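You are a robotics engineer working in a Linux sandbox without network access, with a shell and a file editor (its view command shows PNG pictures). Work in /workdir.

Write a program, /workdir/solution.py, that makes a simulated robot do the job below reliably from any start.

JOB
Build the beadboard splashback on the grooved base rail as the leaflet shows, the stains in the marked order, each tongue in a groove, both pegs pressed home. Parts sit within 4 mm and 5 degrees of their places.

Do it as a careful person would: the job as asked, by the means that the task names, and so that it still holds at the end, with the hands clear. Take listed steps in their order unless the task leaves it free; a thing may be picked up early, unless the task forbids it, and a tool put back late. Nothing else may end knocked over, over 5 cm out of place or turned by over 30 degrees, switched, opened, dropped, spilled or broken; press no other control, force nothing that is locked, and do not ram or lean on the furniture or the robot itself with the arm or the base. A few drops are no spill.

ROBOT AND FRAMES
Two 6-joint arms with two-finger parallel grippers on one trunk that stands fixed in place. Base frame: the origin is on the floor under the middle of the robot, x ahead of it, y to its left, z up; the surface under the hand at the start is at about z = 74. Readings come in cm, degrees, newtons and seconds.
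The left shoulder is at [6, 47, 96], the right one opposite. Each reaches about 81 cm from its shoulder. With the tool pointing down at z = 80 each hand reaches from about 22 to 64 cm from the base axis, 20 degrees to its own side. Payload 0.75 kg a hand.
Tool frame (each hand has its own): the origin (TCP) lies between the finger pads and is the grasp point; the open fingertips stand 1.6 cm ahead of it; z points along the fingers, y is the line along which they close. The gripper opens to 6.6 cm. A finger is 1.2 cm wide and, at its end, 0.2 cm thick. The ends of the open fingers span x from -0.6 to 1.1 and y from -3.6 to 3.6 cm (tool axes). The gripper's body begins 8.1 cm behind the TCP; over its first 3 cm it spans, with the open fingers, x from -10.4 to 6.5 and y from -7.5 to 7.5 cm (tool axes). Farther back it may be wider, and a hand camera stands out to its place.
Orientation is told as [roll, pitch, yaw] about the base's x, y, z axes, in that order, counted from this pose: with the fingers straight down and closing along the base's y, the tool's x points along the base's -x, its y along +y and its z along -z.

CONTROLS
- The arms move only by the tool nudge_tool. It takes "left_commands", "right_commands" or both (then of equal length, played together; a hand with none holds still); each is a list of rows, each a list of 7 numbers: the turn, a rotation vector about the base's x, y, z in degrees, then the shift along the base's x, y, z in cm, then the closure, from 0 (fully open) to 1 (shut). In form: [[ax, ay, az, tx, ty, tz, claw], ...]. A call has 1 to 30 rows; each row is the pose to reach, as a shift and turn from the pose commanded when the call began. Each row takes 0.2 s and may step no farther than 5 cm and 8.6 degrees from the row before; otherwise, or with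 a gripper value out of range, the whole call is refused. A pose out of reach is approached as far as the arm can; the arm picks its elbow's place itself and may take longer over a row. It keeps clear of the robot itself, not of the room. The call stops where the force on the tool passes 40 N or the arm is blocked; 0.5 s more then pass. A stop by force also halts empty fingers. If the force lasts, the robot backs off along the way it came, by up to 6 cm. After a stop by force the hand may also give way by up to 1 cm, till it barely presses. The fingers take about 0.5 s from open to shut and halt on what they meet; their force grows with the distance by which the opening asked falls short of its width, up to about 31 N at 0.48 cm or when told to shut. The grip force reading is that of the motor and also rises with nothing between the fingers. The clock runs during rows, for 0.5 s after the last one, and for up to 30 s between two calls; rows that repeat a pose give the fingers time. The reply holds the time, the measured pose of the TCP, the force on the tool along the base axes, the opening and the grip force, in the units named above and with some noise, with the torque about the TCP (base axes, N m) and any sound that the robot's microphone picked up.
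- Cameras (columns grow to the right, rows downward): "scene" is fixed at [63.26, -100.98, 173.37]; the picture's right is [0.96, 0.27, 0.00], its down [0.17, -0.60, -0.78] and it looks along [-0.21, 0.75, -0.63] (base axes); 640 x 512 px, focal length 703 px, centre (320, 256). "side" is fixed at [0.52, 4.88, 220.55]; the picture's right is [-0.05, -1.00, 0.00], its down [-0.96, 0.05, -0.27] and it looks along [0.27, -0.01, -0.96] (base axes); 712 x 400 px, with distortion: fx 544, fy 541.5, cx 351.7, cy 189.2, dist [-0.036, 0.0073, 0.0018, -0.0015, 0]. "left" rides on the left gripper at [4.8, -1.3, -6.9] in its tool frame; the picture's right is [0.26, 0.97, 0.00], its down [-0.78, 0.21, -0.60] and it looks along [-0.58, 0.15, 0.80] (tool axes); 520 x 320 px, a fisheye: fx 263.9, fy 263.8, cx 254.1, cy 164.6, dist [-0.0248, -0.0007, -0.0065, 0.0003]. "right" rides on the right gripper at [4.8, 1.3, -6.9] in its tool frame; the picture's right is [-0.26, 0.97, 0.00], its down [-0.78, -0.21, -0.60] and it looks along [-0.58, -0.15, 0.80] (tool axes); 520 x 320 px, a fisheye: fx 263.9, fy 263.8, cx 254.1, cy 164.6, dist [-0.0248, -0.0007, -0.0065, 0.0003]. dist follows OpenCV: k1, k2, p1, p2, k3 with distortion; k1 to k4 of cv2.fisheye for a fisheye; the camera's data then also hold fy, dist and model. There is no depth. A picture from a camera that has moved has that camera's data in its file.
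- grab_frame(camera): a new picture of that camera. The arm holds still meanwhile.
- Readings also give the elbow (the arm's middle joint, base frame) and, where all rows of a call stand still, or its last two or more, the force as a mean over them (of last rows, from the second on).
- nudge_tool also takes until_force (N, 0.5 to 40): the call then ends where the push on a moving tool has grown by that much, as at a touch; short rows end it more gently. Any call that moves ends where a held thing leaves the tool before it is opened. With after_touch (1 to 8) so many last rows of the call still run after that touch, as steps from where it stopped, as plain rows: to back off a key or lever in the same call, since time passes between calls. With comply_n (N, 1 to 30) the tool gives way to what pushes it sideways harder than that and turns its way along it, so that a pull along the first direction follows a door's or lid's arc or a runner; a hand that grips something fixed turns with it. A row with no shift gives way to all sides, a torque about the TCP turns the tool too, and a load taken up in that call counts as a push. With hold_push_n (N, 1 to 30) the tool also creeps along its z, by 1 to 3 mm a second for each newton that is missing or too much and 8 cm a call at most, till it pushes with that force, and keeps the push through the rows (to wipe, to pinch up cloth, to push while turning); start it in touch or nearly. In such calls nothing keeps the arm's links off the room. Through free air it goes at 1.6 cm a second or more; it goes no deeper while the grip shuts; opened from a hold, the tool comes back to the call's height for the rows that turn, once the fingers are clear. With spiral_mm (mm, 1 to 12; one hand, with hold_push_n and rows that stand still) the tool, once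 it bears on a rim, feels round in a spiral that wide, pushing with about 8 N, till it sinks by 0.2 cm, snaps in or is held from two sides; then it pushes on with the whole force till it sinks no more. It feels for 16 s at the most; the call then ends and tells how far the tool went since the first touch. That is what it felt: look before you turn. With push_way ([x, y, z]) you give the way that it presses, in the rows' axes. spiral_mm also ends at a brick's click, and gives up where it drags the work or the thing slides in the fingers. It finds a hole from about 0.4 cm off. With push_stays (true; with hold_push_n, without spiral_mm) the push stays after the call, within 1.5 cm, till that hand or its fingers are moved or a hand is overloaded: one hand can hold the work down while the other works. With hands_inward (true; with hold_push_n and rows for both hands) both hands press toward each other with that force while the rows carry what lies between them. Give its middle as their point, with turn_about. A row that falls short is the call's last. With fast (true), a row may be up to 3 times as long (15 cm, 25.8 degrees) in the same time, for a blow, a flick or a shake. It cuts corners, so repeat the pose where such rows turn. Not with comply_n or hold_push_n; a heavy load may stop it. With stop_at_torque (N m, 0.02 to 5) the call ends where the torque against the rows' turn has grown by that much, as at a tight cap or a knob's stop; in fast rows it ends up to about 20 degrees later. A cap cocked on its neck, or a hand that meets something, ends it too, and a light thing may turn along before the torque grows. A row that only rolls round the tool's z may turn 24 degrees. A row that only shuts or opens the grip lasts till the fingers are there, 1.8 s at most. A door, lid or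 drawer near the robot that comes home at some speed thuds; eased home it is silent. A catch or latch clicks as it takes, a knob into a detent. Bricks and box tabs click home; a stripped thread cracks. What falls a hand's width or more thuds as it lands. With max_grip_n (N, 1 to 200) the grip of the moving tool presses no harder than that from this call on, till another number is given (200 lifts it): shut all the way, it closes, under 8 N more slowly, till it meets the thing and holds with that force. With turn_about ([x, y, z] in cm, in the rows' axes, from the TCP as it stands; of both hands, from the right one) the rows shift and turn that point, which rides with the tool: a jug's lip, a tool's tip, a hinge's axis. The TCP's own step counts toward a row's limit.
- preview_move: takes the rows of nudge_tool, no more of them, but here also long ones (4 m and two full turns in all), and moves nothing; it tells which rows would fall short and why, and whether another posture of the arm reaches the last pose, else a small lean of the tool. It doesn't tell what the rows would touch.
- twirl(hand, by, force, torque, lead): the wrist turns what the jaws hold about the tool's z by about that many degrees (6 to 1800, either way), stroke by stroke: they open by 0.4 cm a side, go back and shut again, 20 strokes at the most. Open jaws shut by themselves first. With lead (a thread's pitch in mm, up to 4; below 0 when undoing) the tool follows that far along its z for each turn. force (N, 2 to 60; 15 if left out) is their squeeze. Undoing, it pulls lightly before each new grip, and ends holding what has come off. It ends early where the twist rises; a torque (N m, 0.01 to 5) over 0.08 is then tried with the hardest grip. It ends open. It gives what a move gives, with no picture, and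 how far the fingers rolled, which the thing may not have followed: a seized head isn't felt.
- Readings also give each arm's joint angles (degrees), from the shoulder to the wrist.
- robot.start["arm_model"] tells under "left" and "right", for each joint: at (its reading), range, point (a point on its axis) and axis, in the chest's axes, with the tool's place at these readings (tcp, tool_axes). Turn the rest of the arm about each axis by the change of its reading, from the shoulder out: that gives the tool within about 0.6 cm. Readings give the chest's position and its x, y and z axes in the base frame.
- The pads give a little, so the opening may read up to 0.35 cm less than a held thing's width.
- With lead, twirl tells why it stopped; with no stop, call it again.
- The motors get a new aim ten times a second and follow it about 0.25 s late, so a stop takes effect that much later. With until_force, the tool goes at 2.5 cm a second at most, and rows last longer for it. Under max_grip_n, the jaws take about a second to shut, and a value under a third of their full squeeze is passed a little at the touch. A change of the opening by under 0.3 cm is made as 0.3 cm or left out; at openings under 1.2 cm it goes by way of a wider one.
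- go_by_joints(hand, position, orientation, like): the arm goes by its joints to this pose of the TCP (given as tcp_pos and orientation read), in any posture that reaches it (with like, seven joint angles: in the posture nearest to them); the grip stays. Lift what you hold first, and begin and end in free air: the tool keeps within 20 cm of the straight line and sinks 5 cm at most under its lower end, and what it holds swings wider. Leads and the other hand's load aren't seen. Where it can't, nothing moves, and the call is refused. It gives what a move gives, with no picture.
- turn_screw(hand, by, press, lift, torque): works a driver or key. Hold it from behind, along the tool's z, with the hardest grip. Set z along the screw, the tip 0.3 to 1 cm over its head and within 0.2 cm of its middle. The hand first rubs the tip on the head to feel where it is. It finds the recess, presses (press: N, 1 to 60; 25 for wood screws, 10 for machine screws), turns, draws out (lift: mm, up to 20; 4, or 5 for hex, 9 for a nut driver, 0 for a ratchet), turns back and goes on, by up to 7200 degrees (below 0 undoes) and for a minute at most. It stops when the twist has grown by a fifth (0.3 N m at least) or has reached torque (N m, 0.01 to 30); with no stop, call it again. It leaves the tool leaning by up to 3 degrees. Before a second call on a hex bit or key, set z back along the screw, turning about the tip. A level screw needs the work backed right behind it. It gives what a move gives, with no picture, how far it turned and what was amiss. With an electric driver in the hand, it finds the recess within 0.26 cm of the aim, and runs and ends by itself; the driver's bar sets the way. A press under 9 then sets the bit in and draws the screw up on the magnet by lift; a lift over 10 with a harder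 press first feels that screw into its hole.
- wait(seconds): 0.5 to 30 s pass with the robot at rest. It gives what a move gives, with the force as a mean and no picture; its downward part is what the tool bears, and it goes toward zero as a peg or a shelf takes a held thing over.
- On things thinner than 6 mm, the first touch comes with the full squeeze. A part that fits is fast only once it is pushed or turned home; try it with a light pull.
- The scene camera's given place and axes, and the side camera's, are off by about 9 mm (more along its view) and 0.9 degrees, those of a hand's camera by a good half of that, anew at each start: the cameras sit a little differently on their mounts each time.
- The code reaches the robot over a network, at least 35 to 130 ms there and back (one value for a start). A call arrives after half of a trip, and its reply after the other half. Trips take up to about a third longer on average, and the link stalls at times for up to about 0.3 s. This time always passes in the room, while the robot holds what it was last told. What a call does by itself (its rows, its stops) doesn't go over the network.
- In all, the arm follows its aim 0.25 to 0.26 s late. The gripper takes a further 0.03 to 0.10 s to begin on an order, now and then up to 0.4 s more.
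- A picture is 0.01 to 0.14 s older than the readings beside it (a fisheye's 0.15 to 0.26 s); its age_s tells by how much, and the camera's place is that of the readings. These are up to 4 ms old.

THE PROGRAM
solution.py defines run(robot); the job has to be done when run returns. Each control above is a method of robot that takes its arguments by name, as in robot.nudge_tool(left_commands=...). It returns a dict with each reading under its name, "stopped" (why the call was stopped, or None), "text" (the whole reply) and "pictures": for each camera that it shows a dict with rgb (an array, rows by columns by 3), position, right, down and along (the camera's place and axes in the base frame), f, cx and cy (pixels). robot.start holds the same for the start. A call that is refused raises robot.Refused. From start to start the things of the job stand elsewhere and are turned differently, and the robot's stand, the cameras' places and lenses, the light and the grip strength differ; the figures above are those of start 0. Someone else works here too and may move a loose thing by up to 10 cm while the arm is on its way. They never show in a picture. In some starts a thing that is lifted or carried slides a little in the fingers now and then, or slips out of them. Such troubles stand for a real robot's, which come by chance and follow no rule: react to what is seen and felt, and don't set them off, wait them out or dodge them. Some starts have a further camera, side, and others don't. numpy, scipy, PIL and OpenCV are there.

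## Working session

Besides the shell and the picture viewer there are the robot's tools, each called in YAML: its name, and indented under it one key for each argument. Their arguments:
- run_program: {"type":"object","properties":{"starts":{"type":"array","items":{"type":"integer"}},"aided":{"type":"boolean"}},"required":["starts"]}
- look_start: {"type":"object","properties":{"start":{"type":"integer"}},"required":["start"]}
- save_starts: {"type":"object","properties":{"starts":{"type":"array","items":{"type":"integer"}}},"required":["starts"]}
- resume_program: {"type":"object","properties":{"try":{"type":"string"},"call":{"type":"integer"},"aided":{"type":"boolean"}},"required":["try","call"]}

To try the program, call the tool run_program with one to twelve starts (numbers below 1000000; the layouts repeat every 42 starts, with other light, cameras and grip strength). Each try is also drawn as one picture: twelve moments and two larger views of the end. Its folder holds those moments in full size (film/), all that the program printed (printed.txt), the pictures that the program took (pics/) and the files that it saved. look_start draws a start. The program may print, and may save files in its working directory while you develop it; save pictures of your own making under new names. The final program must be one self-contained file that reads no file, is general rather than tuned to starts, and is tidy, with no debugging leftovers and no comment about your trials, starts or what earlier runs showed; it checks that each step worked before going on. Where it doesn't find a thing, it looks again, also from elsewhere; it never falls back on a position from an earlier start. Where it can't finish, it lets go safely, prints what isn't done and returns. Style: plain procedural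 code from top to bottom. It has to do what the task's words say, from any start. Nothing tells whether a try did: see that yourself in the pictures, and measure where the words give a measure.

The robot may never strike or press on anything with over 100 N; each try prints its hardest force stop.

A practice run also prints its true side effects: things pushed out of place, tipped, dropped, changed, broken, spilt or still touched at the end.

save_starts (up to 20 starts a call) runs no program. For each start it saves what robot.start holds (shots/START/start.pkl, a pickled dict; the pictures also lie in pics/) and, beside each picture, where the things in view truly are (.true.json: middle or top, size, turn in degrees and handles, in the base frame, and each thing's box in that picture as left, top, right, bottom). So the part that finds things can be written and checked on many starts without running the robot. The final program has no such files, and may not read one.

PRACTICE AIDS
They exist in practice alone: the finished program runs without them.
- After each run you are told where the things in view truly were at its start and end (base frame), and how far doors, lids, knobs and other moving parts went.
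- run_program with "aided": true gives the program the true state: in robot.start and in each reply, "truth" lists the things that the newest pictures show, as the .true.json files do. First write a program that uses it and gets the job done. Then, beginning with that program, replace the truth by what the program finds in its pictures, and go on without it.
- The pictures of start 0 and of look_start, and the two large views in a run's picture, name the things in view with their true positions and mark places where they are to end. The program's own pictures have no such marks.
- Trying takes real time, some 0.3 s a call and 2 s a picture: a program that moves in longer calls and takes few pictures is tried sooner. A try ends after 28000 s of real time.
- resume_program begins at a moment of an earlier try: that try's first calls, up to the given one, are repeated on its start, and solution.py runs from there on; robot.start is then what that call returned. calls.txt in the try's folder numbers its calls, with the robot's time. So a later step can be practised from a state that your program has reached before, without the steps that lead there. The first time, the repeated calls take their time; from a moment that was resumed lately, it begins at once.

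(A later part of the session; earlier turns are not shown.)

```bash
cd /workdir; cat src/p1_geometry.py src/p2_arms.py src/p3_things.py
```

```text
"""Builds the beadboard splashback with two arms. Lengths are in cm, angles in radians."""
import time
from types import SimpleNamespace as Record

import cv2
import numpy as np
from numpy.linalg import inv, norm
from scipy.optimize import linear_sum_assignment
from scipy.spatial.transform import Rotation

DEG = np.pi / 180
TABLE = 74.0
UP = np.array([0.0, 0.0, 1.0])

state = Record()


class GiveUp(Exception):
    """Raised with the reason why the job cannot be finished."""


# ---------------------------------------------------------------- poses

def pose(turn=None, at=(0, 0, 0)):
    T = np.eye(4)
    T[:3, 3] = at
    if turn is not None:
        T[:3, :3] = turn
    return T


def shift(x=0.0, y=0.0, z=0.0):
    return pose(at=(x, y, z))


def spin(axis, angle):
    """Turn about a coordinate axis; takes an array of angles too."""
    angle = np.asarray(angle, float)
    T = np.broadcast_to(np.eye(4), angle.shape + (4, 4)).copy()
    i, j = (axis + 1) % 3, (axis + 2) % 3
    T[..., i, i] = T[..., j, j] = np.cos(angle)
    T[..., j, i] = np.sin(angle)
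    T[..., i, j] = -T[..., j, i]
    return T


def twist(v):
    """Pose from a shift and a rotation vector."""
    return pose(Rotation.from_rotvec(v[3:]).as_matrix(), v[:3])


def untwist(T):
    return np.r_[T[:3, 3], Rotation.from_matrix(T[:3, :3]).as_rotvec()]


def gap(A, B):
    """Shift and rotation vector from pose B to pose A, in the base's axes."""
    return np.r_[A[:3, 3] - B[:3, 3], Rotation.from_matrix(A[:3, :3] @ B[:3, :3].T).as_rotvec()]


def nudged(T, v):
    """Pose T shifted and turned about its own origin, in the base's axes."""
    return pose(Rotation.from_rotvec(v[3:]).as_matrix() @ T[:3, :3], T[:3, 3] + v[:3])


def apply(T, points):
    return np.asarray(points, float) @ np.swapaxes(T[..., :3, :3], -1, -2) + (
        T[:3, 3] if T.ndim == 2 else T[..., None, :3, 3])


def unit(v):
    return v / (norm(v, axis=-1, keepdims=True) + 1e-12)


def grid(*axes):
    return np.stack(np.meshgrid(*axes, indexing="ij"), -1).reshape(-1, len(axes)).astype(float)


def between(A, B, step=1.0, turn=4 * DEG):
    """Poses on the straight line from A to B, both included."""
    v = gap(B, A)
    n = int(max(1, np.ceil(norm(v[:3]) / step), np.ceil(norm(v[3:]) / turn)))
    return np.array([nudged(A, v * k / n) for k in range(n + 1)])


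# ---------------------------------------------------------------- arms

REAL_JOINTS = [0, 1, 3, 4, 5, 6]
JOINT_LOW = np.array([-120, -70, 24, -160, 14, -168]) * DEG
JOINT_HIGH = np.array([120, 68, 165, 160, 118, 168]) * DEG
SAG = np.array([0, -0.15, -0.17, -0.55, -0.45, 0])
FRICTION = np.array([0.25, 0.2, 0.45, 0.12, 0.12, 0.28])
STIFFNESS = np.array([43, 265, 227, 78, 37, 10.4]) * 100
OPENING = 6.6


def make_arm(start, name):
    model = start["arm_model"][name]
    points = np.array(model["point"]) + start["chest position"]
    side = 1 if name == "left" else -1
    upper = points[3] - points[1]
    arm = Record(name=name, side=side, shoulder=points[1], signs=np.array([-side, 1, 1, -side, 1, -side]),
                 upper=norm(upper), fore=norm(points[5] - points[3]),
                 crank=np.arctan2(norm(upper[:2]), upper[2]) - model["at"][1] * DEG,
                 hand=norm(np.add(model["tcp"], start["chest position"]) - points[5]),
                 opening=OPENING, held=None, grip=None, slack=np.zeros(6), failed_at=[])
    take_reading(arm, start)
    arm.aim, arm.command = arm.joints, arm.joints + lag(arm, arm.joints, arm.slack)
    return arm


def take_reading(arm, reply):
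    turn = Rotation.from_euler("xyz", reply[arm.name + "_orientation"], degrees=True).as_matrix()
    rough = np.array(reply[arm.name + "_joint angles"])[REAL_JOINTS] * DEG * arm.signs
    tool = pose(turn @ np.diag([-1.0, 1.0, -1.0]), reply[arm.name + "_tcp_pos"])
    J = jacobian(arm, rough)
    weights = np.r_[1, 1, 1, 20, 20, 20][:, None] ** 2
    arm.joints = rough + np.linalg.solve(J.T @ (weights * J) + 20 * np.eye(6),
                                         J.T @ (weights[:, 0] * gap(tool, links(arm, rough)[-1])))
    arm.width = reply[arm.name + "_width"]
    arm.wrench = np.r_[reply[arm.name + "_contact_force"], np.multiply(reply[arm.name + "_moment"], 100)]


def links(arm, u):
    """Frames at the six joints and the tool, for joint angles u (an array of them too)."""
    waist = shift(*arm.shoulder) @ spin(2, u[..., 0])
    upper = waist @ spin(1, u[..., 1])
    fore = upper @ shift(arm.upper * np.sin(arm.crank), 0, arm.upper * np.cos(arm.crank)) @ spin(1, u[..., 2])
    roll = fore @ shift(z=arm.fore) @ spin(2, u[..., 3])
    wrist = roll @ spin(1, u[..., 4])
    flange = wrist @ spin(2, u[..., 5])
    return waist, upper, fore, roll, wrist, flange, flange @ shift(z=arm.hand)


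def jacobian(arm, u):
    frames = links(arm, u)
    axes = np.stack([F[..., :3, k] for F, k in zip(frames, (2, 1, 1, 2, 1, 2))], -2)
    origins = np.stack([F[..., :3, 3] for F in frames[:6]], -2)
    return np.swapaxes(np.concatenate([np.cross(axes, frames[6][..., None, :3, 3] - origins), axes], -1), -1, -2)


def joints_for(arm, T):
    """Joint angles that put the tool at T (an array of poses too); NaN where there are none."""
    w = T[..., :3, 3] - arm.hand * T[..., :3, 2] - arm.shoulder
    cosine = ((w ** 2).sum(-1) - arm.upper ** 2 - arm.fore ** 2) / (2 * arm.upper * arm.fore)
    bend = np.arccos(np.where(abs(cosine) < 1, cosine, np.nan))
    waist = np.arctan2(w[..., 1], w[..., 0])
    lift = (np.arctan2(norm(w[..., :2], axis=-1), w[..., 2]) - arm.crank
            - np.arctan2(arm.fore * np.sin(bend), arm.upper + arm.fore * np.cos(bend)))
    elbow = bend + arm.crank
    W = np.swapaxes(spin(2, waist) @ spin(1, lift + elbow), -1, -2) @ T
    return np.stack([waist, lift, elbow, np.arctan2(W[..., 1, 2], W[..., 0, 2]),
                     np.arccos(np.clip(W[..., 2, 2], -1, 1)), np.arctan2(W[..., 2, 1], -W[..., 2, 0])], -1)


def strain(u):
    """Near zero in the middle of the joints' ranges, growing toward their ends, infinite beyond them."""
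    spare = np.nan_to_num(np.minimum(u - JOINT_LOW, JOINT_HIGH - u), nan=-1)
    return np.where(spare.min(-1) > 0, np.exp(-abs(spare) / (10 * DEG)).sum(-1), np.inf)


def gravity_torque(arm, u, load=0.0):
    """Torque of the arm's weight about each joint, in N m."""
    frames = links(arm, u)
    masses = ((1, (2, 0, 20), 0.8), (2, (0, 0, 17), 0.73), (4, (0, 0, 4), 0.12),
              (5, (-1.5, 0, 10), 0.65), (6, (0, 0, 0), load))
    torque = np.zeros(u.shape)
    for link, centre, mass in masses:
        at = frames[link][..., :3, :3] @ np.array(centre, float) + frames[link][..., :3, 3]
        for j, k in list(enumerate((2, 1, 1, 2, 1, 2)))[:link + 1]:
            torque[..., j] -= 0.0981 * mass * np.cross(frames[j][..., :3, k], at - frames[j][..., :3, 3])[..., 2]
    return torque


def lag(arm, u, slack):
    """How far the command must lead the joints; slack (-1 to 1) tells which way each joint last moved."""
    torque = gravity_torque(arm, u)
    return (SAG * torque + slack * (FRICTION + [0, 0.075, 0, 0, 0, 0] * abs(torque))) * DEG


# ---------------------------------------------------------------- things
# The panel's frame: origin under the middle of the rail, x the way the panel grows (left to right),
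# y away from the robot, z up. A part's own frame lies like the panel's when the part is in its place.

RAIL_TOP = 4.3
SLOT_FLOOR = 2.6
CAP_TOP = 19.8
POST_X = 23.9
POST_Z = 9.75
PITCH = 4.4
BOARD_COUNT = 10
RACK_SLOTS = [(x + 2.4 * (i % 2), -19.7 + 5.6 * i) for x in (-36.5, 34.5) for i in range(5)]


def rectangle(x0, x1, y0, y1):
    return [(x0, y0), (x1, y0), (x1, y1), (x0, y1)]


def circle(radius):
    return [(radius * np.cos(a), radius * np.sin(a)) for a in np.arange(16) * np.pi / 8]


def make_shape(prisms, boxes, spacing=0.35):
    """Samples along the edges of upright prisms (point, direction, two face normals), and solid boxes.

    A prism is its profile, its lowest and highest z, and the size of its lower end as a share of the profile's.
    """
    samples = []
    for profile, low, high, taper in prisms:
        bottom, top = (np.c_[size * np.array(profile), np.full(len(profile), z)] for size, z in ((taper, low), (1, high)))
        sides = np.roll(top, -1, 0) - top
        normals = unit(np.cross(sides, top - bottom))
        for k, side in enumerate(sides):
            edges = [(bottom[k], taper * side, normals[k], -UP), (top[k], side, normals[k], UP)]
            if np.cross(sides[k - 1], side)[2] > 0:
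                edges.append((bottom[k], top[k] - bottom[k], normals[k - 1], normals[k]))
            for start, run, first, second in edges:
                n = max(1, round(norm(run) / spacing))
                samples += [(start + run * (i + 0.5) / n, run / n, first, second) for i in range(n)]
    boxes = np.array(boxes, float).reshape(-1, 3, 2).transpose(0, 2, 1)
    skin = [grid(*[np.linspace(a, b, 2 + int((b - a) / 1.1)) for a, b in box.T]) for box in boxes]
    return Record(samples=np.array(samples), boxes=boxes, skin=np.concatenate(skin))


def block_shape(boxes, spacing=0.35):
    return make_shape([(rectangle(*b[:4]), b[4], b[5], 1) for b in boxes], boxes, spacing)


POST_BOXES = [(-1.8, 1.8, -1.3, 1.3, -5.35, 7.85), (-1.22, 1.22, -0.55, 0.55, -8.85, -5.35),
              (-1.2, 1.2, -0.6, 0.6, 7.85, 8.85)]
BOARD_HALF = [(-1.9, -0.24), (-2.4, -0.24), (-2.4, -0.6), (1.5, -0.6), (1.95, -0.38), (1.95, -0.2), (2.4, -0.19)]
SHAPES = {
    "fixture": block_shape([(-26.5, 26.5, -2.2, 2.2, 0, RAIL_TOP), (-39.9, -30.7, -21.7, 4.7, 0, 3),
                            (31.1, 40.3, -21.7, 4.7, 0, 3), (-4.2, 4.2, -22.4, -19.6, 0, 2.8)], 0.6),
    "board": make_shape([(BOARD_HALF + [(x, -y) for x, y in BOARD_HALF[::-1]], -8, 8, 1)],
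                        [(-2.4, 1.6, -0.6, 0.6, -8, 8), (1.6, 2.4, -0.19, 0.19, -8, 8)]),
    "tongued post": block_shape(POST_BOXES + [(1.8, 2.2, -0.19, 0.19, -5.35, 7.85)]),
    "grooved post": block_shape(POST_BOXES),
    "cap": block_shape([(-26.5, 26.5, -1.8, 1.8, -1.1, 1.1)], 0.5),
    "leaflet": block_shape([(-21, 21, 0, 0.4, 0, 30.4)], 0.8),
    "panel": block_shape([(-26.5, 26.5, -1.8, 1.8, 0, CAP_TOP)], 5),
    "peg": make_shape([(circle(0.8), 0.7, 1.9, 1), (circle(0.28), -1.7, 0.7, 1), (circle(0.28), -1.9, -1.7, 0.6)],
                      [(-0.56, 0.56, -0.56, 0.56, 0.7, 1.9), (-0.19, 0.19, -0.19, 0.19, -1.85, 0.7)], 0.15),
}


def add_thing(kind, T, where):
    """Enters a thing in the picture of the world; where is "fixed", "rack", "table", "hand", "panel" or "lost"."""
    thing = Record(kind=kind, shape=SHAPES[kind], T=T, where=where, stain=None, stayed=False)
    state.things.append(thing)
    return thing


def obstacles(*but):
    return [thing for thing in state.things if thing.where != "lost" and not any(thing is exempt for exempt in but)]


def lost_things():
    return [thing for thing in state.things if thing.where == "lost"]


def things_of(kind):
    return [thing for thing in state.things if thing.kind == kind]


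def in_panel(x, y=0.0, z=0.0):
    return state.fixture.T @ shift(x, y, z)


def free_slots():
    slots = [in_panel(x, y, 8.5) for x, y in RACK_SLOTS]
    return [T for T in slots if not any(t.where == "rack" and norm((t.T - T)[:3, 3]) < 2 for t in state.things)]


def board_x(index):
    return 1.8 - POST_X + 2.4 + PITCH * index
```

```bash
cd /workdir; cat src/p4_vision.py src/p5_calib.py
```

```text
# ---------------------------------------------------------------- pictures

def project(lens, points):
    """Pixels of points given in the camera's frame."""
    x, y, z = points[..., 0], points[..., 1], points[..., 2]
    k = lens.get("dist")
    if lens.get("model") == "fisheye":
        radius = np.hypot(x, y) + 1e-9
        angle = np.minimum(np.arctan2(radius, z), 1.5)
        scale = angle * np.polyval([*k[3::-1], 1], angle ** 2) / radius
        x, y = x * scale, y * scale
    else:
        x, y = x / np.maximum(z, 1), y / np.maximum(z, 1)
        if k is not None:
            r2 = np.minimum(x * x + y * y, 2)
            scale = np.polyval([k[4], k[1], k[0], 1], r2)
            x, y = (x * scale + 2 * k[2] * x * y + k[3] * (r2 + 2 * x * x),
                    y * scale + 2 * k[3] * x * y + k[2] * (r2 + 2 * y * y))
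    return np.stack([lens["f"] * x + lens["cx"], lens.get("fy", lens["f"]) * y + lens["cy"]], -1)


def pixels(shot, points):
    return project(shot.lens, (points - shot.T[:3, 3]) @ shot.T[:3, :3])


def sample(image, uv):
    """Bilinear values of a picture at pixels uv; zero outside it."""
    flat = uv.reshape(-1, 2).astype(np.float32)
    padded = np.pad(flat, ((0, 512 - len(flat) % 512), (0, 0))).reshape(-1, 512, 2)
    values = cv2.remap(image, padded, None, cv2.INTER_LINEAR).reshape((-1,) + image.shape[2:])
    return values[:len(flat)].reshape(uv.shape[:-1] + image.shape[2:])


def grey_gains(rgb):
    """Channel gains that make the picture's commonest tint, that of the table, neutral."""
    small = cv2.resize(rgb.astype(np.float32), None, fx=0.25, fy=0.25, interpolation=cv2.INTER_AREA).reshape(-1, 3)
    small = small[(small.min(1) > 35) & (small.max(1) < 170)]
    tints = np.log(small[:, [0, 2]] / small[:, [1]])
    centre = np.zeros(2)
    for width in (0.12, 0.08, 0.05, 0.04, 0.03, 0.03):
        weights = np.exp(-((tints - centre) ** 2).sum(1) / (2 * width ** 2)) + 1e-9
        centre = weights @ tints / weights.sum()
    return np.exp([-centre[0], 0, -centre[1]]).astype(np.float32)


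def make_shot(picture, gains):
    """A picture with its camera's pose, colour features, and how much each pixel looks like wood or unlike the table."""
    turn = Rotation.from_matrix(np.array([picture["right"], picture["down"], picture["along"]]).T).as_matrix()
    rgb = picture["rgb"].astype(np.float32) * gains
    soft = cv2.GaussianBlur(rgb, (0, 0), 1.0)
    warmth = (soft[..., 0] - soft[..., 2]) / (soft.sum(2) + 40)
    mix = np.array([[1 / 3, 1 / 3, 1 / 3], [1.5, 0, -1.5], [-0.5, 1, -0.5]], np.float32)
    usable = np.zeros(warmth.shape, np.uint8)
    usable[3:-3, 3:-3] = 1
    if picture.get("model") == "fisheye":
        rows, columns = np.indices(warmth.shape)
        usable[np.hypot(columns - picture["cx"], rows - picture["cy"]) > 0.96 * picture["f"]] = 0
    shot = Record(lens={k: v for k, v in picture.items() if k != "rgb"}, T=pose(turn, picture["position"]),
                  rgb=soft, features=cv2.GaussianBlur(rgb, (0, 0), 0.6) @ mix.T,
                  wood=np.clip((warmth - 0.02) / 0.05, 0, 1), usable=usable, for_edges=usable.copy())
    spots = grid(np.arange(32, 66, 1.5), np.arange(-45, 45, 1.5), [TABLE])
    uv = pixels(shot, spots[in_view(shot, spots)])
    greys = sample(soft.mean(2), uv)[sample(shot.wood, uv) < 0.2]
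    shot.level = level = np.median(greys) if len(greys) > 40 else 110.0
    bright = (soft.mean(2) - min(1.4 * level, 0.55 * level + 115)) / min(0.3 * level, 0.3 * (255 - level))
    shot.solid = np.maximum(shot.wood, np.clip(bright, 0, 1)).astype(np.float32)
    return shot


def solids(things):
    """All boxes of these things: inverse poses, centres, half sizes."""
    boxes = [(inv(t.T), box.mean(0), (box[1] - box[0]) / 2) for t in things for box in t.shape.boxes]
    return [np.array(column) for column in zip(*boxes)]


def first_hit(origin, rays, things):
    """How far along each ray (in lengths of the ray) the first of the things is met; infinite if none."""
    if not things:
        return np.full(len(rays), np.inf)
    inverses, centres, halves = solids(things)
    start = (inverses[:, :3, :3] @ origin + inverses[:, :3, 3] - centres)[..., None]
    way = inverses[:, :3, :3] @ rays.T + 1e-9
    middle, half = -start / way, halves[..., None] / abs(way)
    near, far = (middle - half).max(1), (middle + half).min(1)
    return np.where((near < far) & (near > 0), near, np.inf).min(0)


def hide(shot, mask):
    """Marks pixels that may show the robot as unusable; for edges, only those that are as dark and grey as it is."""
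    shot.usable[mask] = 0
    dull = (mask & (shot.wood < 0.5) & (shot.rgb.mean(2) < 0.9 * shot.level)).astype(np.uint8)
    shot.for_edges[cv2.dilate(cv2.erode(dull, np.ones((3, 3), np.uint8)), np.ones((7, 7), np.uint8)) > 0] = 0


def in_view(shot, points, for_edges=False):
    usable = sample(shot.for_edges if for_edges else shot.usable, pixels(shot, points))
    return (usable > 0) & ((points - shot.T[:3, 3]) @ shot.T[:3, 2] > 1)


def outline(shot, thing):
    """The visible points of a thing's outline: place, pixel, outward normal, whether the table is behind, weight."""
    eye = shot.T[:3, 3]
    S = thing.shape.samples @ thing.T[:3, :3].T
    S[:, 0] += thing.T[:3, 3]
    facing = np.einsum("nij,nj->ni", S[:, 2:], eye - S[:, 0]) > 0
    S = S[facing[:, 0] != facing[:, 1]]
    S = S[in_view(shot, S[:, 0], for_edges=True)]
    points, runs = S[:, 0], S[:, 1]
    outward = unit(np.cross(runs, points - eye))
    outward *= np.sign((outward * (S[:, 2] + S[:, 3])).sum(1))[:, None]
    uv = pixels(shot, points)
    along = (pixels(shot, points + 0.1 * runs) - uv) * 10
    normals = unit(along[:, ::-1] * [1, -1])
    normals *= np.sign(((pixels(shot, points + 0.05 * outward) - uv) * normals).sum(1))[:, None]
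    distance = norm(points - eye, axis=1)
    others = obstacles(thing) + [thing]
    clear = first_hit(eye, points + 0.07 * unit(S[:, 2] + S[:, 3]) - eye, others) > 1 - 0.02 / distance
    clear &= norm(along, axis=1) * distance / shot.lens["f"] > 0.15 * norm(runs, axis=1)
    beside = points + outward * (2.5 * distance / shot.lens["f"])[:, None] - eye
    clear &= np.isinf(first_hit(eye, beside, [thing])) | (thing.kind == "fixture")
    ground = apply(inv(state.fixture.T), eye + beside * ((TABLE - eye[2]) / np.minimum(beside[:, 2], -1e-6))[:, None])
    plain = np.isinf(first_hit(eye, beside, others)) & (abs(ground[:, 0]) < 48) & (abs(ground[:, 1] + 2) < 24)
    weights = np.minimum(norm(along, axis=1) / 4, 1)
    return points[clear], uv[clear], normals[clear], plain[clear], weights[clear]


def edge_profiles(shot, uv, normals, plain, offsets):
    """Along each normal: the picture's gradient, and how much it looks like a thing's outline (0 to 1)."""
    line = uv[:, None] + offsets[None, :, None] * normals[:, None]
    across, along = normals[:, None], normals[:, None, ::-1] * [1, -1]
    change = sum(sample(shot.features, line - across / 2 + k * along) -
                 sample(shot.features, line + across / 2 + k * along) for k in (-0.8, 0.8)) / 2
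    gradient = norm(change, axis=2)
    solid, wood = (np.clip(1.6 * (sample(image, line - 2.5 * across) - sample(image, line + 2.5 * across)), 0, 1)
                   for image in (shot.solid, shot.wood))
    likeness = gradient ** 2 / (gradient ** 2 + 50) * np.where(plain[:, None], solid, 0.3 + 0.5 * wood)
    return gradient, likeness * sample(shot.for_edges, line)


def edge_rows(shot, points, uv, normals, centre):
    """How far each outline point moves along its normal, in pixels, for a small shift and turn about centre."""
    slope = np.stack([((pixels(shot, points + 0.01 * e) - uv) * normals).sum(1) / 0.01 for e in np.eye(3)], 1)
    return np.c_[slope, np.cross(points - centre, slope)]


def best_guess(rows, likeness, weights, offsets, mean, covariance):
    """The shift and turn, drawn about mean, that lays the outline best on the edges."""
    random = np.random.default_rng(len(rows))
    step = offsets[1] - offsets[0]
    centre, spread, stiffness = mean, covariance, inv(covariance)
    for _ in range(7):
        blur = max(1.0, 0.25 * np.sqrt(np.mean(((rows @ spread) * rows).sum(1))))
        table = cv2.GaussianBlur(likeness.astype(np.float32), (0, 0), blur / step, sigmaY=0.01,
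                                 borderType=cv2.BORDER_CONSTANT) * (weights * blur)[:, None]
        guesses = centre + random.normal(size=(700, 6)) @ np.linalg.cholesky(spread).T
        columns = np.clip(np.rint((guesses @ rows.T - offsets[0]) / step), 0, len(offsets) - 1).astype(int)
        scores = table[np.arange(len(rows)), columns].sum(1)
        scores -= 0.004 * weights.sum() * (((guesses - mean) @ stiffness) * (guesses - mean)).sum(1)
        best = guesses[np.argsort(-scores)[:35]]
        centre, spread = best.mean(0), 0.9 * np.cov(best.T) + 0.1 * spread
    return centre


def fit_outline(shots, thing, mover, covariance):
    """Moves mover (the thing, or the shot's camera) until the thing's outline lies on the pictures' edges.

    Returns the share of the outline that found an edge, its length, and the normal equations of the edges.
    """
    sign = 1 if mover is thing else -1
    expected, stiffness = mover.T.copy(), inv(covariance)
    result = Record(share=0.0, length=0.0, H=np.zeros((6, 6)), g=np.zeros(6))
    for stage, reach in enumerate((None, None, 4.0, 2.5, 2.0)):
        seen = [(shot, *outline(shot, thing)) for shot in shots]
        seen = [entry for entry in seen if len(entry[1])]
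        if sum(len(entry[1]) for entry in seen) < 8:
            return result
        rows = sign * np.concatenate([edge_rows(s, P, uv, n, mover.T[:3, 3]) for s, P, uv, n, _, _ in seen])
        weights = np.concatenate([entry[5] for entry in seen])
        if reach is None:
            spread = covariance * (1.0, 0.15)[stage]
            doubt = np.sqrt(np.mean(((rows @ spread) * rows).sum(1)))
            if doubt < 1.2:
                continue
            offsets = np.linspace(-1, 1, 81) * min(3.5 * doubt + 3, 70)
        else:
            offsets = np.arange(-reach - 0.5, reach + 0.6, 0.5)
        profiles = [edge_profiles(s, uv, n, plain, offsets) for s, _, uv, n, plain, _ in seen]
        gradient, likeness = (np.concatenate(column) for column in zip(*profiles))
        if reach is None:
            mover.T = nudged(mover.T, best_guess(rows, likeness, weights, offsets, np.zeros(6), spread))
            continue
        peaks = (gradient[:, 1:-1] >= gradient[:, :-2]) & (gradient[:, 1:-1] > gradient[:, 2:])
        merit = peaks * likeness[:, 1:-1] * np.sqrt(gradient[:, 1:-1]) * np.exp(-(offsets[1:-1] / reach) ** 2)
        index, column = np.arange(len(rows)), merit.argmax(1) + 1
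        before, peak, after = (gradient[index, column + k] for k in (-1, 0, 1))
        found = offsets[column] + np.clip(0.25 * (before - after) / np.minimum(before - 2 * peak + after, -1e-6), -1, 1)
        trust = likeness[index, column] * (merit.max(1) > 0)
        move, away = np.zeros(6), gap(mover.T, expected)
        for _ in range(5):
            misses = rows @ move - found
            pull = weights * trust / (1 + (misses / (0.3 * reach)) ** 2) ** 2 / 0.7 ** 2
            result.H = rows.T @ (rows * pull[:, None])
            move -= np.linalg.solve(result.H + stiffness, rows.T @ (pull * misses) + stiffness @ (away + move))
        mover.T = nudged(mover.T, move)
        misses = rows @ move - found
        result.g = rows.T @ (pull * misses)
        result.length = weights.sum()
        near = abs(misses) < np.clip(0.1 * norm(rows[:, :3], axis=1), 1, 1.6)
        result.share = weights[near & (trust > 0.12)].sum() / result.length
    return result


def spread_of(T, shifts, turns):
    """Covariance in the base's axes from standard deviations (cm, degrees) along the axes of T."""
    axes = np.kron(np.eye(2), T[:3, :3])
    return axes @ np.diag(np.r_[shifts, np.multiply(turns, DEG)] ** 2) @ axes.T


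# ---------------------------------------------------------------- where the hands truly are
# Each arm has a list of corrections, fitted to its camera's pictures of the rail and the racks:
# base (6), camera mount (6), and for each joint an offset, a give under gravity and two waves.

CORRECTION_DOUBT = np.r_[1.6, 1.6, 0.4, np.array([0.3, 0.3, 1.2]) * DEG, 0.35, 0.35, 0.6, np.full(3, 0.25 * DEG),
                         np.array([1, 1.5, 1.5, 2, 2, 2]) * DEG, np.array([0.01, 0.15, 0.15, 1, 1, 0.01]) * DEG,
                         np.full(12, 0.4 * DEG)]
PICTURE_NOISE = np.diag(np.r_[np.full(3, 0.04), np.full(3, 0.09 * DEG)] ** 2)


def joint_errors(arm, u, corrections):
    offset, give, sine, cosine = corrections[12:].reshape(4, 6)
    return offset + give * gravity_torque(arm, u) + sine * np.sin(u) + cosine * np.cos(u)


def base_error(arm, corrections):
    return shift(*arm.shoulder) @ twist(corrections[:6]) @ shift(*-arm.shoulder)


def true_links(arm, u, corrections=None):
    corrections = arm.corrections if corrections is None else corrections
    base = base_error(arm, corrections)
    return [base @ frame for frame in links(arm, u + joint_errors(arm, u, corrections))]


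def tool_pose(arm):
    return true_links(arm, arm.joints)[-1]


def camera_mount(arm, corrections=None):
    return arm.mount @ twist((arm.corrections if corrections is None else corrections)[6:12])


def solve(arm, T):
    """Joint readings at which the tool is truly at T."""
    goal = joints_for(arm, inv(base_error(arm, arm.corrections)) @ T)
    return goal - joint_errors(arm, goal - joint_errors(arm, goal, arm.corrections), arm.corrections)


def camera_slopes(arm, u):
    """Camera poses for an array of joint readings, and their change with each correction."""
    def cameras(corrections):
        return true_links(arm, u, corrections)[-1] @ camera_mount(arm, corrections)

    now = cameras(arm.corrections)
    moved = np.stack([cameras(arm.corrections + 1e-5 * e) for e in np.eye(len(arm.corrections))], 1)
    turn = moved[..., :3, :3] @ np.swapaxes(now[:, None, :3, :3], -1, -2)
    slopes = np.concatenate([moved[..., :3, 3] - now[:, None, :3, 3], turn[..., [2, 0, 1], [1, 2, 0]]], -1)
    return now, np.swapaxes(slopes, 1, 2) / 1e-5


def calibrate(arm):
    """Fits the arm's corrections to all its sightings so far."""
    for _ in range(3 if len(arm.sightings) < 6 else 1):
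        H = np.diag(CORRECTION_DOUBT ** -2.0)
        g = H @ arm.corrections
        H[6:12, 6:12] += arm.finger_fit.H
        g[6:12] += arm.finger_fit.H @ (arm.corrections[6:12] - arm.finger_fit.mount)
        poses, slopes = camera_slopes(arm, np.array([s.joints for s in arm.sightings]))
        for sighting, T, J in zip(arm.sightings, poses, slopes):
            miss = gap(T, sighting.T)
            weight = 1 if sighting is arm.sightings[-1] else 1 / (1 + miss @ sighting.H @ miss / 60)
            H += weight * J.T @ sighting.H @ J
            g += weight * J.T @ (sighting.H @ miss + sighting.g)
        arm.covariance = inv(H)
        arm.corrections = arm.corrections - arm.covariance @ g


def register(arm, shot):
    """Finds the camera's true pose from the rail and the racks, and learns from it."""
    poses, slopes = camera_slopes(arm, shot.joints[None])
    shot.T = poses[0]
    fit = fit_outline([shot], state.fixture, shot, slopes[0] @ arm.covariance @ slopes[0].T + 2 * PICTURE_NOISE)
    arm.sightings = [sighting for sighting in arm.sightings if sighting.joints is not shot.joints]
    if fit.share < 0.45 or fit.length < 25:
        shot.T = poses[0]
        return
    soften = inv(np.eye(6) + fit.H @ PICTURE_NOISE)
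    arm.sightings.append(Record(joints=shot.joints, T=shot.T, H=soften @ fit.H, g=soften @ fit.g))
    calibrate(arm)


FINGER_LINES = [((0.87, 0.24, 1.6), (1.7, 1.96, -2.5), np.linspace(0.06, 0.85, 24)),
                ((0.6, 0, 1.6), (-0.11, 0, 1.6), np.linspace(0.25, 0.75, 5)),
                ((-0.11, 0, 1.6), (-1.58, 0.41, -2.5), np.linspace(0.06, 0.95, 24))]


def fit_fingers(arm, shots):
    """Finds how the camera sits on the hand from the dark, open fingers in its pictures."""
    grey = np.mean([shot.features[..., 0] for shot in shots], 0)
    light = np.mean([np.log(shot.features[..., 0] + 25) for shot in shots], 0)
    view = Record(lens=shots[0].lens, T=arm.mount)
    lines = np.array([(np.add(a, f * np.subtract(b, a)), np.subtract(b, a), (0.2, 0.65, -0.45))
                      for a, b, fractions in FINGER_LINES for f in fractions])
    lines[:, [0, 2], 1] += OPENING / 2
    points, runs, middles = np.concatenate([lines, lines * [1, -1, 1]]).transpose(1, 0, 2)

    def seen():
        uv = pixels(view, points)
        normals = unit((pixels(view, points + 0.01 * runs) - uv)[:, ::-1] * [1, -1])
        return uv, normals * np.sign(((uv - pixels(view, middles)) * normals).sum(1))[:, None]

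    steps = np.arange(-1.3, 1.31, 0.1)
    guesses = grid(steps, steps, np.arange(-2, 2.1, 0.2))
    uv, normals = project(view.lens, apply(inv(view.T), points) - guesses[:, None]), seen()[1]
    soft = cv2.GaussianBlur(light, (0, 0), 1.2)
    inside, outside = sample(soft, uv - 2.5 * normals), sample(soft, uv + 2.5 * normals)
    scores = (np.clip(outside - inside, -0.3, 0.3) * (inside > 1) * (outside > 1)).sum(1)
    mount = np.r_[guesses[np.argmax(scores - 0.3 * (guesses ** 2).sum(1))], 0, 0, 0]
    stiffness = np.diag(CORRECTION_DOUBT[6:12] ** -2.0)
    for reach in (6, 4, 3, 2, 2, 2):
        view.T = arm.mount @ twist(mount)
        uv, normals = seen()
        offsets = np.arange(-reach - 1, reach + 1.1, 0.5)
        line = uv[:, None] + offsets[None, :, None] * normals[:, None]
        rise, slope = (sample(im, line[:, 2:]) - sample(im, line[:, :-2]) for im in (light, grey))
        index, column = np.arange(len(uv)), rise[:, 1:-1].argmax(1) + 1
        before, peak, after = (slope[index, column + k] for k in (-1, 0, 1))
        found = offsets[column + 1] + np.clip(0.25 * (before - after) / np.minimum(before - 2 * peak + after, -1e-6), -1, 1)
        rows = -edge_rows(view, points, uv, normals, view.T[:3, 3]) @ np.kron(np.eye(2), view.T[:3, :3])
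        pull = np.clip(rise[index, column] / 0.1, 0, 1) ** 2 * (uv[:, 1] < len(grey) - 8)
        pull = pull / (1 + (found / (0.4 * reach)) ** 2) ** 2
        H = rows.T @ (rows * pull[:, None])
        mount = mount + np.linalg.solve(H + stiffness, rows.T @ (pull * found) - stiffness @ mount)
    H = inv(np.eye(6) + H @ np.diag(np.r_[np.full(3, 0.04), np.full(3, 0.3 * DEG)] ** 2)) @ H
    return Record(mount=mount, H=H, share=np.mean(abs(found) < 1))


def begin_calibration(arm, picture):
    arm.gains = grey_gains(picture["rgb"])
    arm.mount = inv(links(arm, arm.joints)[-1]) @ make_shot(picture, arm.gains).T
    arm.corrections = np.zeros(len(CORRECTION_DOUBT))
    arm.covariance = np.diag(CORRECTION_DOUBT ** 2)
    arm.finger_fit = Record(mount=np.zeros(6), H=np.zeros((6, 6)))
    arm.sightings = []


FINGER_SECTIONS = ((1.7, (-0.3, 0.95), (0, 0.3)), (-2.5, (-1.65, 1.8), (0, 2.05)),
                   (-3.6, (-2.3, 2.3), (-0.2, 3.6)), (-5.5, (-3.6, 2.8), (-0.2, 4.2)), (-8, (-6, 2), (-0.2, 5)))


def mask_fingers(arm, shot):
    """Marks the pixels that the hand's own fingers cover as unusable."""
    into_camera = inv(camera_mount(arm))
    covered = np.zeros_like(shot.usable)
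    for side in (-1, 1):
        rings = [grid(xs, side * (arm.width / 2 + np.array(ys)), [z]) for z, xs, ys in FINGER_SECTIONS]
        for a, b in zip(rings, rings[1:]):
            corners = np.concatenate([a + (b - a) * f for f in (0, 0.33, 0.67, 1)])
            uv = project(shot.lens, apply(into_camera, corners)).round().astype(np.int32)
            cv2.fillConvexPoly(covered, cv2.convexHull(uv), 1)
    hide(shot, cv2.dilate(covered, np.ones((7, 7), np.uint8)) > 0)
```

```bash
cd /workdir; cat src/p6_motion.py src/p7_look.py
```

```text
# ---------------------------------------------------------------- room to move

FINGER_TAPER = np.array([(-7.5, -3, 3, 2.8), (-5.5, -2.7, 2.7, 2.6), (-2.5, -1.6, 1.7, 2.0), (1.6, -0.25, 0.9, 0.25)])
AMPLE = 3.0
TABLE_HALF_WIDTH = 60.0
ROBOT_STAND = Record(boxes=np.array([[(-20, -58, 70), (18.2, 58, 83.2)]]))


def hand_balls(arm, opening):
    """Balls (x, y, z, radius) in the tool's frame that cover the hand."""
    balls = [(4.8, -1.3 * arm.side, -6.9, 2.2), (0, 0, -12, 4.4), (0, 0, -16, 4.4), (0, 0, -20, 4.4)]
    for z in (1.6, 0.7, -0.3, -1.4, -2.5, -4, -5.5, -7):
        low, high, thick = (np.interp(z, FINGER_TAPER[:, 0], FINGER_TAPER[:, k]) for k in (1, 2, 3))
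        balls += [(x, side * (opening / 2 + y), z, 0) for x in np.linspace(low, high, 2 if z > -2 else 3)
                  for y in (0, thick) for side in (-1, 1)]
    return np.r_[balls, grid([-1.6, 1.6], np.linspace(-6.2, 6.2, 6), [-9.2], [2]),
                 grid([-8.8, -6.8, -4.6], [-0.9, 0.9], [-11.4, -9.1], [2.1])]


def hand_shape(arm, opening):
    half, camera = opening / 2, -1.3 * arm.side
    return Record(boxes=np.array([(-1.4, 1.5, -half - 1.4, half + 1.4, -1, 1.6),
                                  (-2.7, 2.7, -half - 2.6, half + 2.6, -7.5, -1), (-3, 3, -7.5, 7.5, -11, -7.5),
                                  (-3.6, 3.6, -3.6, 3.6, -23, -8), (-10.4, -3, -2.3, 2.3, -13, -7.5),
                                  (3, 6.5, camera - 1.6, camera + 1.6, -9, -5.3)]).reshape(-1, 3, 2).transpose(0, 2, 1))


def body_of(arm):
    """The hand, forearm and upper arm as things."""
    frames = true_links(arm, arm.joints)
    limb = Record(boxes=np.array([[(-4, -4, -3), (4.5, 4, 33)]]))
    return [Record(T=frames[6], shape=hand_shape(arm, arm.width)), Record(T=frames[2], shape=limb),
            Record(T=frames[1] @ spin(1, arm.crank), shape=limb)]


def other(arm):
    return state.arms[arm is state.arms[0]]


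def room(points, radii, things):
    """For each set of balls (sets by balls by 3), their least distance from the things, up to AMPLE."""
    least = np.full(len(points), AMPLE)
    for thing in things:
        boxes = thing.shape.boxes
        low, high = boxes[:, 0].min(0), boxes[:, 1].max(0)
        extent = abs(thing.T[:3, :3]) @ (high - low) / 2 + AMPLE
        sets, balls = np.nonzero((abs(points - apply(thing.T, (low + high) / 2)) < extent + radii[:, None]).all(2))
        local = apply(inv(thing.T), points[sets, balls])[:, None]
        beyond = np.maximum(boxes[:, 0] - local, local - boxes[:, 1])
        distance = norm(np.maximum(beyond, 0), axis=2) + np.minimum(beyond.max(2), 0)
        np.minimum.at(least, sets, distance.min(1) - radii[balls])
    return least


def clearance(arm, path, opening, things, carried=()):
    """The least distance of the arm, and of points that it carries, from the things and the table, pose by pose."""
    frames = true_links(arm, path)
    hand, fore = hand_balls(arm, opening), grid([0], [0], np.arange(2, 29, 4), [4.2])
    hand = np.r_[hand, np.c_[np.reshape(carried, (-1, 3)), np.zeros(len(carried))]]
    points = np.concatenate([apply(frames[6], hand[:, :3]), apply(frames[2], fore[:, :3])], 1)
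    radii = np.r_[hand[:, 3], fore[:, 3]]
    sideways = abs((points[:, :len(hand)] - state.fixture.T[:3, 3]) @ state.fixture.T[:3, 0]) + hand[:, 3]
    stand = Record(T=base_error(arm, arm.corrections), shape=ROBOT_STAND)
    return np.minimum.reduce([room(points, radii, [*things, stand]), (points[..., 2] - radii).min(1) - TABLE + 0.2,
                              TABLE_HALF_WIDTH - sideways.max(1)])


def free_way(arm, path, opening=0.0):
    """Clearance along a path for the arm as it is now (or opened wider), with what it holds, from everything else."""
    carried = apply(arm.grip, arm.held.shape.skin) if arm.held else ()
    return clearance(arm, path, max(arm.width, opening), obstacles(arm.held) + body_of(other(arm)), carried)


def joint_line(corners):
    """Joint readings along straight lines through the corners, at most some 2 cm apart at the hand."""
    counts = np.ceil(abs(np.diff(corners, axis=0)) @ [60, 55, 45, 25, 30, 12] / 2).astype(int)
    return np.concatenate([np.linspace(a, b, count, endpoint=False)
                           for a, b, count in zip(corners, corners[1:], counts)] + [corners[-1:], corners[-1:]])


def ways_out(arm, u):
    """The joint readings u, and those from which the tool is drawn back or up by a few cm with the most room."""
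    tool = true_links(arm, u)[-1]
    moves = grid((-7, 0, 7), (-7, 0, 7), (0, 5, 10)) - 3 * tool[:3, 2]
    outs = solve(arm, np.array([shift(*move) @ tool for move in moves]))
    outs = outs[np.isfinite(strain(outs)) & (abs(outs - u).max(1) < 45 * DEG)]
    least = sum(free_way(arm, u + share * (outs - u)) for share in (0.25, 0.5, 1)) if len(outs) else []
    return np.r_[[u], outs[np.argsort(least)[:-4:-1]]]


def find_route(arm, goal):
    """A short path of joint readings to goal that keeps clear of everything, or None."""
    random = np.random.default_rng(1)
    start = arm.joints
    ends = free_way(arm, np.array([start, goal]))
    if ends[1] < min(ends[0], 0) - 0.5:
        return None
    exits, entries = ways_out(arm, start), ways_out(arm, goal)
    routes = [np.array([start, a, b, goal]) for a in exits for b in entries]
    for size in np.geomspace(0.15, 1.2, 400):
        a, b = random.choice(exits), random.choice(entries)
        vias = a + np.sort(random.uniform(-0.1, 1.1, (2, 1)), 0) * (b - a)
        vias += size * (random.normal(size=(2, 6)) * [0.3, 0.25, 0.3, 0.4, 0.4, 0.4] + [0, -0.4, 0.1, 0, 0, 0])
        routes.append(np.r_[[start, a], np.clip(vias, JOINT_LOW + 0.05, JOINT_HIGH - 0.05), [b, goal]])
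    tight = None
    for corners in sorted(routes, key=lambda c: norm(np.diff(c, axis=0) * [3, 3, 2, 1, 1, 1], axis=1).sum()):
        path = joint_line(corners)
        steps = np.arange(len(path))
        ample, least = (np.minimum(most, np.minimum(ends[0] + growth * steps, ends[1] + growth * steps[::-1]) - 0.3)
                        for most, growth in ((2.2, 0.2), (1.0, 0.05)))
        need = least if tight is None else ample
        if (free_way(arm, path[::5]) >= need[::5]).all():
            free = free_way(arm, path)
            if (free >= ample).all():
                return path
            if tight is None and (free >= least).all():
                tight = path
    return tight


# ---------------------------------------------------------------- moving

class Setback(Exception):
    """Raised when a step has not gone as planned and has to be begun anew."""


def take_in(reply):
    """Notes a reply's readings, and moves what is held along with the hands."""
    for arm in state.arms:
        take_reading(arm, reply)
        if arm.held:
            arm.held.T = tool_pose(arm) @ arm.grip


def send(arms, paths, touching=False, **options):
    """One call that takes the arms through joint readings, a row each."""
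    commands, ends = {}, []
    for arm, path in zip(arms, paths):
        if not np.isfinite(path).all():
            raise Setback("a pose is out of reach")
        origin, slack, rows = links(arm, arm.command)[-1], arm.slack, []
        for before, u in zip(np.r_[[arm.aim], path], path):
            slack = np.clip(slack + (u - before) / (0.1 * DEG), -1, 1)
            command = u + lag(arm, u, slack)
            move = gap(links(arm, command)[-1], origin)
            rows.append([*(move[3:] / DEG).tolist(), *move[:3].tolist(), 1 - arm.opening / OPENING])
        commands[arm.name + "_commands"] = rows
        ends.append((path[-1], command, slack))
    reply = state.robot.nudge_tool(**commands, **options)
    take_in(reply)
    fell_short = False
    for arm, end in zip(arms, ends):
        arm.aim, arm.command, arm.slack = end
        far_off = not touching and abs(arm.joints - arm.aim).max() > 3 * DEG
        if reply["stopped"] or options or far_off:
            arm.slack = np.zeros(6)
            arm.aim, arm.command = arm.joints, arm.joints + lag(arm, arm.joints, arm.slack)
        elif not touching:
            arm.command += 0.5 * (arm.joints - arm.aim)
        fell_short |= far_off
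    for arm in arms:
        if arm.held and arm.opening == 0 and arm.width < 0.25:
            raise Setback(f"the {arm.held.kind} slipped out of the fingers")
    if (reply["stopped"] or fell_short) and not touching:
        raise Setback("the arm did not get where it was sent")
    return reply


def glide(arms, paths, pace=3.5, touching=False):
    """Takes the arms along paths of joint readings, easing in and out, at most pace cm a row."""
    paths = [np.r_[[arm.aim], path] for arm, path in zip(arms, paths)]
    if not np.isfinite(paths).all():
        raise Setback("a pose is out of reach")
    steps = []
    for arm, path in zip(arms, paths):
        tools = links(arm, path)[-1]
        moves = np.array([gap(B, A) for A, B in zip(tools, tools[1:])])
        steps += [norm(moves[:, :3], axis=1) / pace, norm(moves[:, 3:], axis=1) / (1.9 * DEG * pace),
                  abs(np.diff(path, axis=0)).max(1) / (2.5 * DEG * pace)]
    progress = np.r_[0, np.cumsum(np.max(steps, 0) + 1e-6)]
    calls = int(np.ceil(progress[-1] / 22))
    for call in range(calls):
        share = np.linspace(0, 1, 2 + int(1.3 * progress[-1] / calls))[1:]
        marks = (call + 0.5 * share + 0.25 * (1 - np.cos(np.pi * share))) * progress[-1] / calls
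        reply = send(arms, [np.stack([np.interp(marks, progress, u) for u in path.T], 1) for path in paths], touching)
    return reply


def resting_joints(arm):
    return np.array([-18 * arm.side, -8, 85, 0, 85, 0]) * DEG


def travel(arm, goal):
    """Takes the arm through free air to these joint readings; if need be, empty hands go up and aside first."""
    if not np.isfinite(goal).all():
        raise Setback("a pose is out of reach")
    path = find_route(arm, goal)
    for mover in (other(arm), arm):
        if path is None and not (mover.held and mover is not arm):
            aside = find_route(mover, resting_joints(mover))
            if aside is not None:
                glide([mover], [aside[1:]])
                path = find_route(arm, goal)
    if path is None:
        raise Setback(f"the {arm.name} arm finds no free way")
    glide([arm], [path[1:]])


def rest(arm):
    """Takes the arm up and aside."""
    if abs(arm.joints - resting_joints(arm)).max() > 3 * DEG:
        travel(arm, resting_joints(arm))


def aimed_pose(arm):
    return true_links(arm, arm.aim)[-1]


def straight(arms, goals, pace=1.0, touching=False):
    """Moves the tools along straight lines to their goals."""
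    count = max(len(between(aimed_pose(arm), goal)) for arm, goal in zip(arms, goals))
    lines = [np.array([nudged(aimed_pose(arm), f * gap(goal, aimed_pose(arm))) for f in np.linspace(0, 1, count)[1:]])
             for arm, goal in zip(arms, goals)]
    return glide(arms, [solve(arm, line) for arm, line in zip(arms, lines)], pace, touching)


def set_fingers(arms, opening):
    if any(arm.opening != opening for arm in arms):
        for arm in arms:
            arm.opening = opening
        send(arms, [arm.aim[None] for arm in arms], touching=True)


# ---------------------------------------------------------------- looking

def cover(shot, things, margin):
    """Which pixels these things cover, grown by margin."""
    mask = np.zeros_like(shot.usable)
    for thing in things:
        for low, high in thing.shape.boxes + [[-margin], [margin]]:
            long = np.argmax(high - low)
            cuts = np.linspace(low[long], high[long], 2 + int((high - low)[long] / 5))
            for a, b in zip(cuts, cuts[1:]):
                low[long], high[long] = a, b
                points = apply(inv(shot.T) @ thing.T, grid(*np.linspace(low, high, 3).T))
                points = points[points[:, 2] > 0.3 * norm(points, axis=1)]
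                if len(points) > 2:
                    cv2.fillConvexPoly(mask, cv2.convexHull(project(shot.lens, points).round().astype(np.int32)), 1)
    return mask > 0


def hand_shot(arm, picture):
    shot = make_shot(picture, arm.gains)
    arm.joints = shot.joints = joints_for(arm, shot.T @ inv(arm.mount))
    shot.T = tool_pose(arm) @ camera_mount(arm)
    mask_fingers(arm, shot)
    hide(shot, cover(shot, body_of(other(arm)), 0.3))
    register(arm, shot)
    if arm.held:
        arm.held.T = tool_pose(arm) @ arm.grip
        shot.T = tool_pose(arm) @ camera_mount(arm)
    return shot


def is_gone(shot, thing):
    """Whether the picture shows bare table where the thing should lie."""
    box = thing.shape.boxes[0]
    points = apply(thing.T, box.mean(0) + 0.8 * np.linspace(-0.5, 0.5, 9)[:, None] * (box[1] - box[0]) * (np.ptp(box, axis=0) > 5))
    eye = shot.T[:3, 3]
    seen = in_view(shot, points) & (first_hit(eye, points - eye, obstacles(thing)) > 1) & (norm(points - eye, axis=1) < 40)
    solid = sample(cv2.dilate(shot.solid, np.ones((7, 7), np.uint8)), pixels(shot, points))
    return (solid[seen] < 0.2).sum() > 2


def take_shot(arm):
    """A picture from the hand's camera, with its true pose; things that it shows to have been moved count as lost."""
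    time.sleep(0.3)
    shot = hand_shot(arm, state.robot.grab_frame(camera=arm.name)["pictures"][arm.name])
    for thing in state.things:
        if thing.where == "table" and is_gone(shot, thing):
            thing.where = "lost"
    return shot


def frames_along(ways):
    """Poses whose z axes point along these ways."""
    ways = unit(np.asarray(ways, float))
    return spin(2, np.arctan2(ways[..., 1], ways[..., 0])) @ spin(1, np.arccos(ways[..., 2]))


def line_of_sight(arm):
    """The way, in the tool's axes, in which the camera sees past the fingers and what they hold."""
    ways = unit(np.array([(-0.34, 0.09 * arm.side, 0.94), (-0.25, 0.5, 0.9), (-0.25, -0.5, 0.9)]))
    if not arm.held:
        return ways[0]
    rays = unit(apply(arm.grip, arm.held.shape.skin) - camera_mount(arm)[:3, 3])
    return ways[(ways @ rays.T).max(1).argmin()]


def viewpoint(arm, target, toward, distance, subject=None):
    """Joint readings from which the camera sees target, as nearly as may be from the side that toward points to."""
    random = np.random.default_rng(2)
    ways = unit(unit(np.array(toward, float)) + random.normal(size=(90, 3)) * np.linspace(0, 0.8, 90)[:, None])
    ranges = distance * np.exp((0.5 + random.normal(size=90)) * np.linspace(0, 0.35, 90)).clip(0.8, None)
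    rolls = spin(2, np.arange(16) * np.pi / 8) @ inv(frames_along(line_of_sight(arm)))
    tools = frames_along(-ways)[:, None] @ rolls
    eyes = target + ranges[:, None] * ways
    tools[..., :3, 3] = eyes[:, None] - tools[..., :3, :3] @ camera_mount(arm)[:3, 3]
    u = solve(arm, tools)
    hidden = first_hit(target, eyes - target, obstacles(subject, state.fixture) + body_of(other(arm))) < 1
    costs = 3 * norm(ways - ways[0], axis=1) + 3 * abs(np.log(ranges / distance)) + 5 * hidden
    costs = (costs[:, None] + strain(u) + 0.25 * np.nan_to_num(norm(u - arm.joints, axis=2))).ravel()
    u = u.reshape(-1, 6)[np.argsort(costs)[:min(300, np.isfinite(costs).sum())]]
    for group in np.array_split(u, 10):
        free = np.nonzero(free_way(arm, group, 0 if arm.held else OPENING) > 2.5)[0]
        if len(free):
            return group[free[0]]
    if distance > 45:
        raise Setback(f"the {arm.name} camera finds no place to look from")
    return viewpoint(arm, target, toward, 1.5 * distance, subject)


def nearer_arm(point):
    return state.arms[int(point[1] < 0)]


def look_at(arm, target, toward, distance=22.0, subject=None):
    """A picture of target, from the side that toward (in the panel's axes) points to."""
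    travel(arm, viewpoint(arm, target, state.fixture.T[:3, :3] @ toward, distance, subject))
    if not arm.held and arm.opening < OPENING:
        set_fingers([arm], OPENING)
    return take_shot(arm)


def spread_about(T, shifts, turns, thing):
    """Covariance of a thing's pose when it shifts and turns by these deviations about the frame T."""
    lever = np.eye(6)
    lever[:3, 3:] = np.cross(np.eye(3), thing.T[:3, 3] - T[:3, 3]).T
    return lever @ spread_of(T, shifts, turns) @ lever.T


def look_over_half(arm):
    """Pictures of the arm's half of the table, from above and from the front."""
    rest(other(arm))
    views = ((20, -10, (0, -0.2, 1)), (28, -14, (0.4, -0.4, 1)), (24, 4, (0.2, -0.1, 1)),
             (8, 6, (0.4, -0.2, 1)), (4, -12, (0.3, 0, 1)), (12, -2, (0.1, -1, 0.8)))
    return [look_at(arm, in_panel(-arm.side * x, y)[:3, 3], np.multiply(toward, (-arm.side, 1, 1)), 32) for x, y, toward in views]


def look_over_table():
    return [shot for arm in state.arms for shot in look_over_half(arm)]


def survey():
    """Takes each camera over its half of the table, and learns from that where the hands truly are."""
    firsts = [hand_shot(arm, state.robot.start["pictures"][arm.name]) for arm in state.arms]
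    shots = []
    for arm, first in zip(state.arms, firsts):
        own = [first] + look_over_half(arm)
        if len(arm.sightings) < 3:
            raise GiveUp(f"the {arm.name} camera does not find the rail")
        arm.finger_fit = fit_fingers(arm, own)
        calibrate(arm)
        for shot in own:
            mask_fingers(arm, shot)
            register(arm, shot)
        shots += own
    return shots
```

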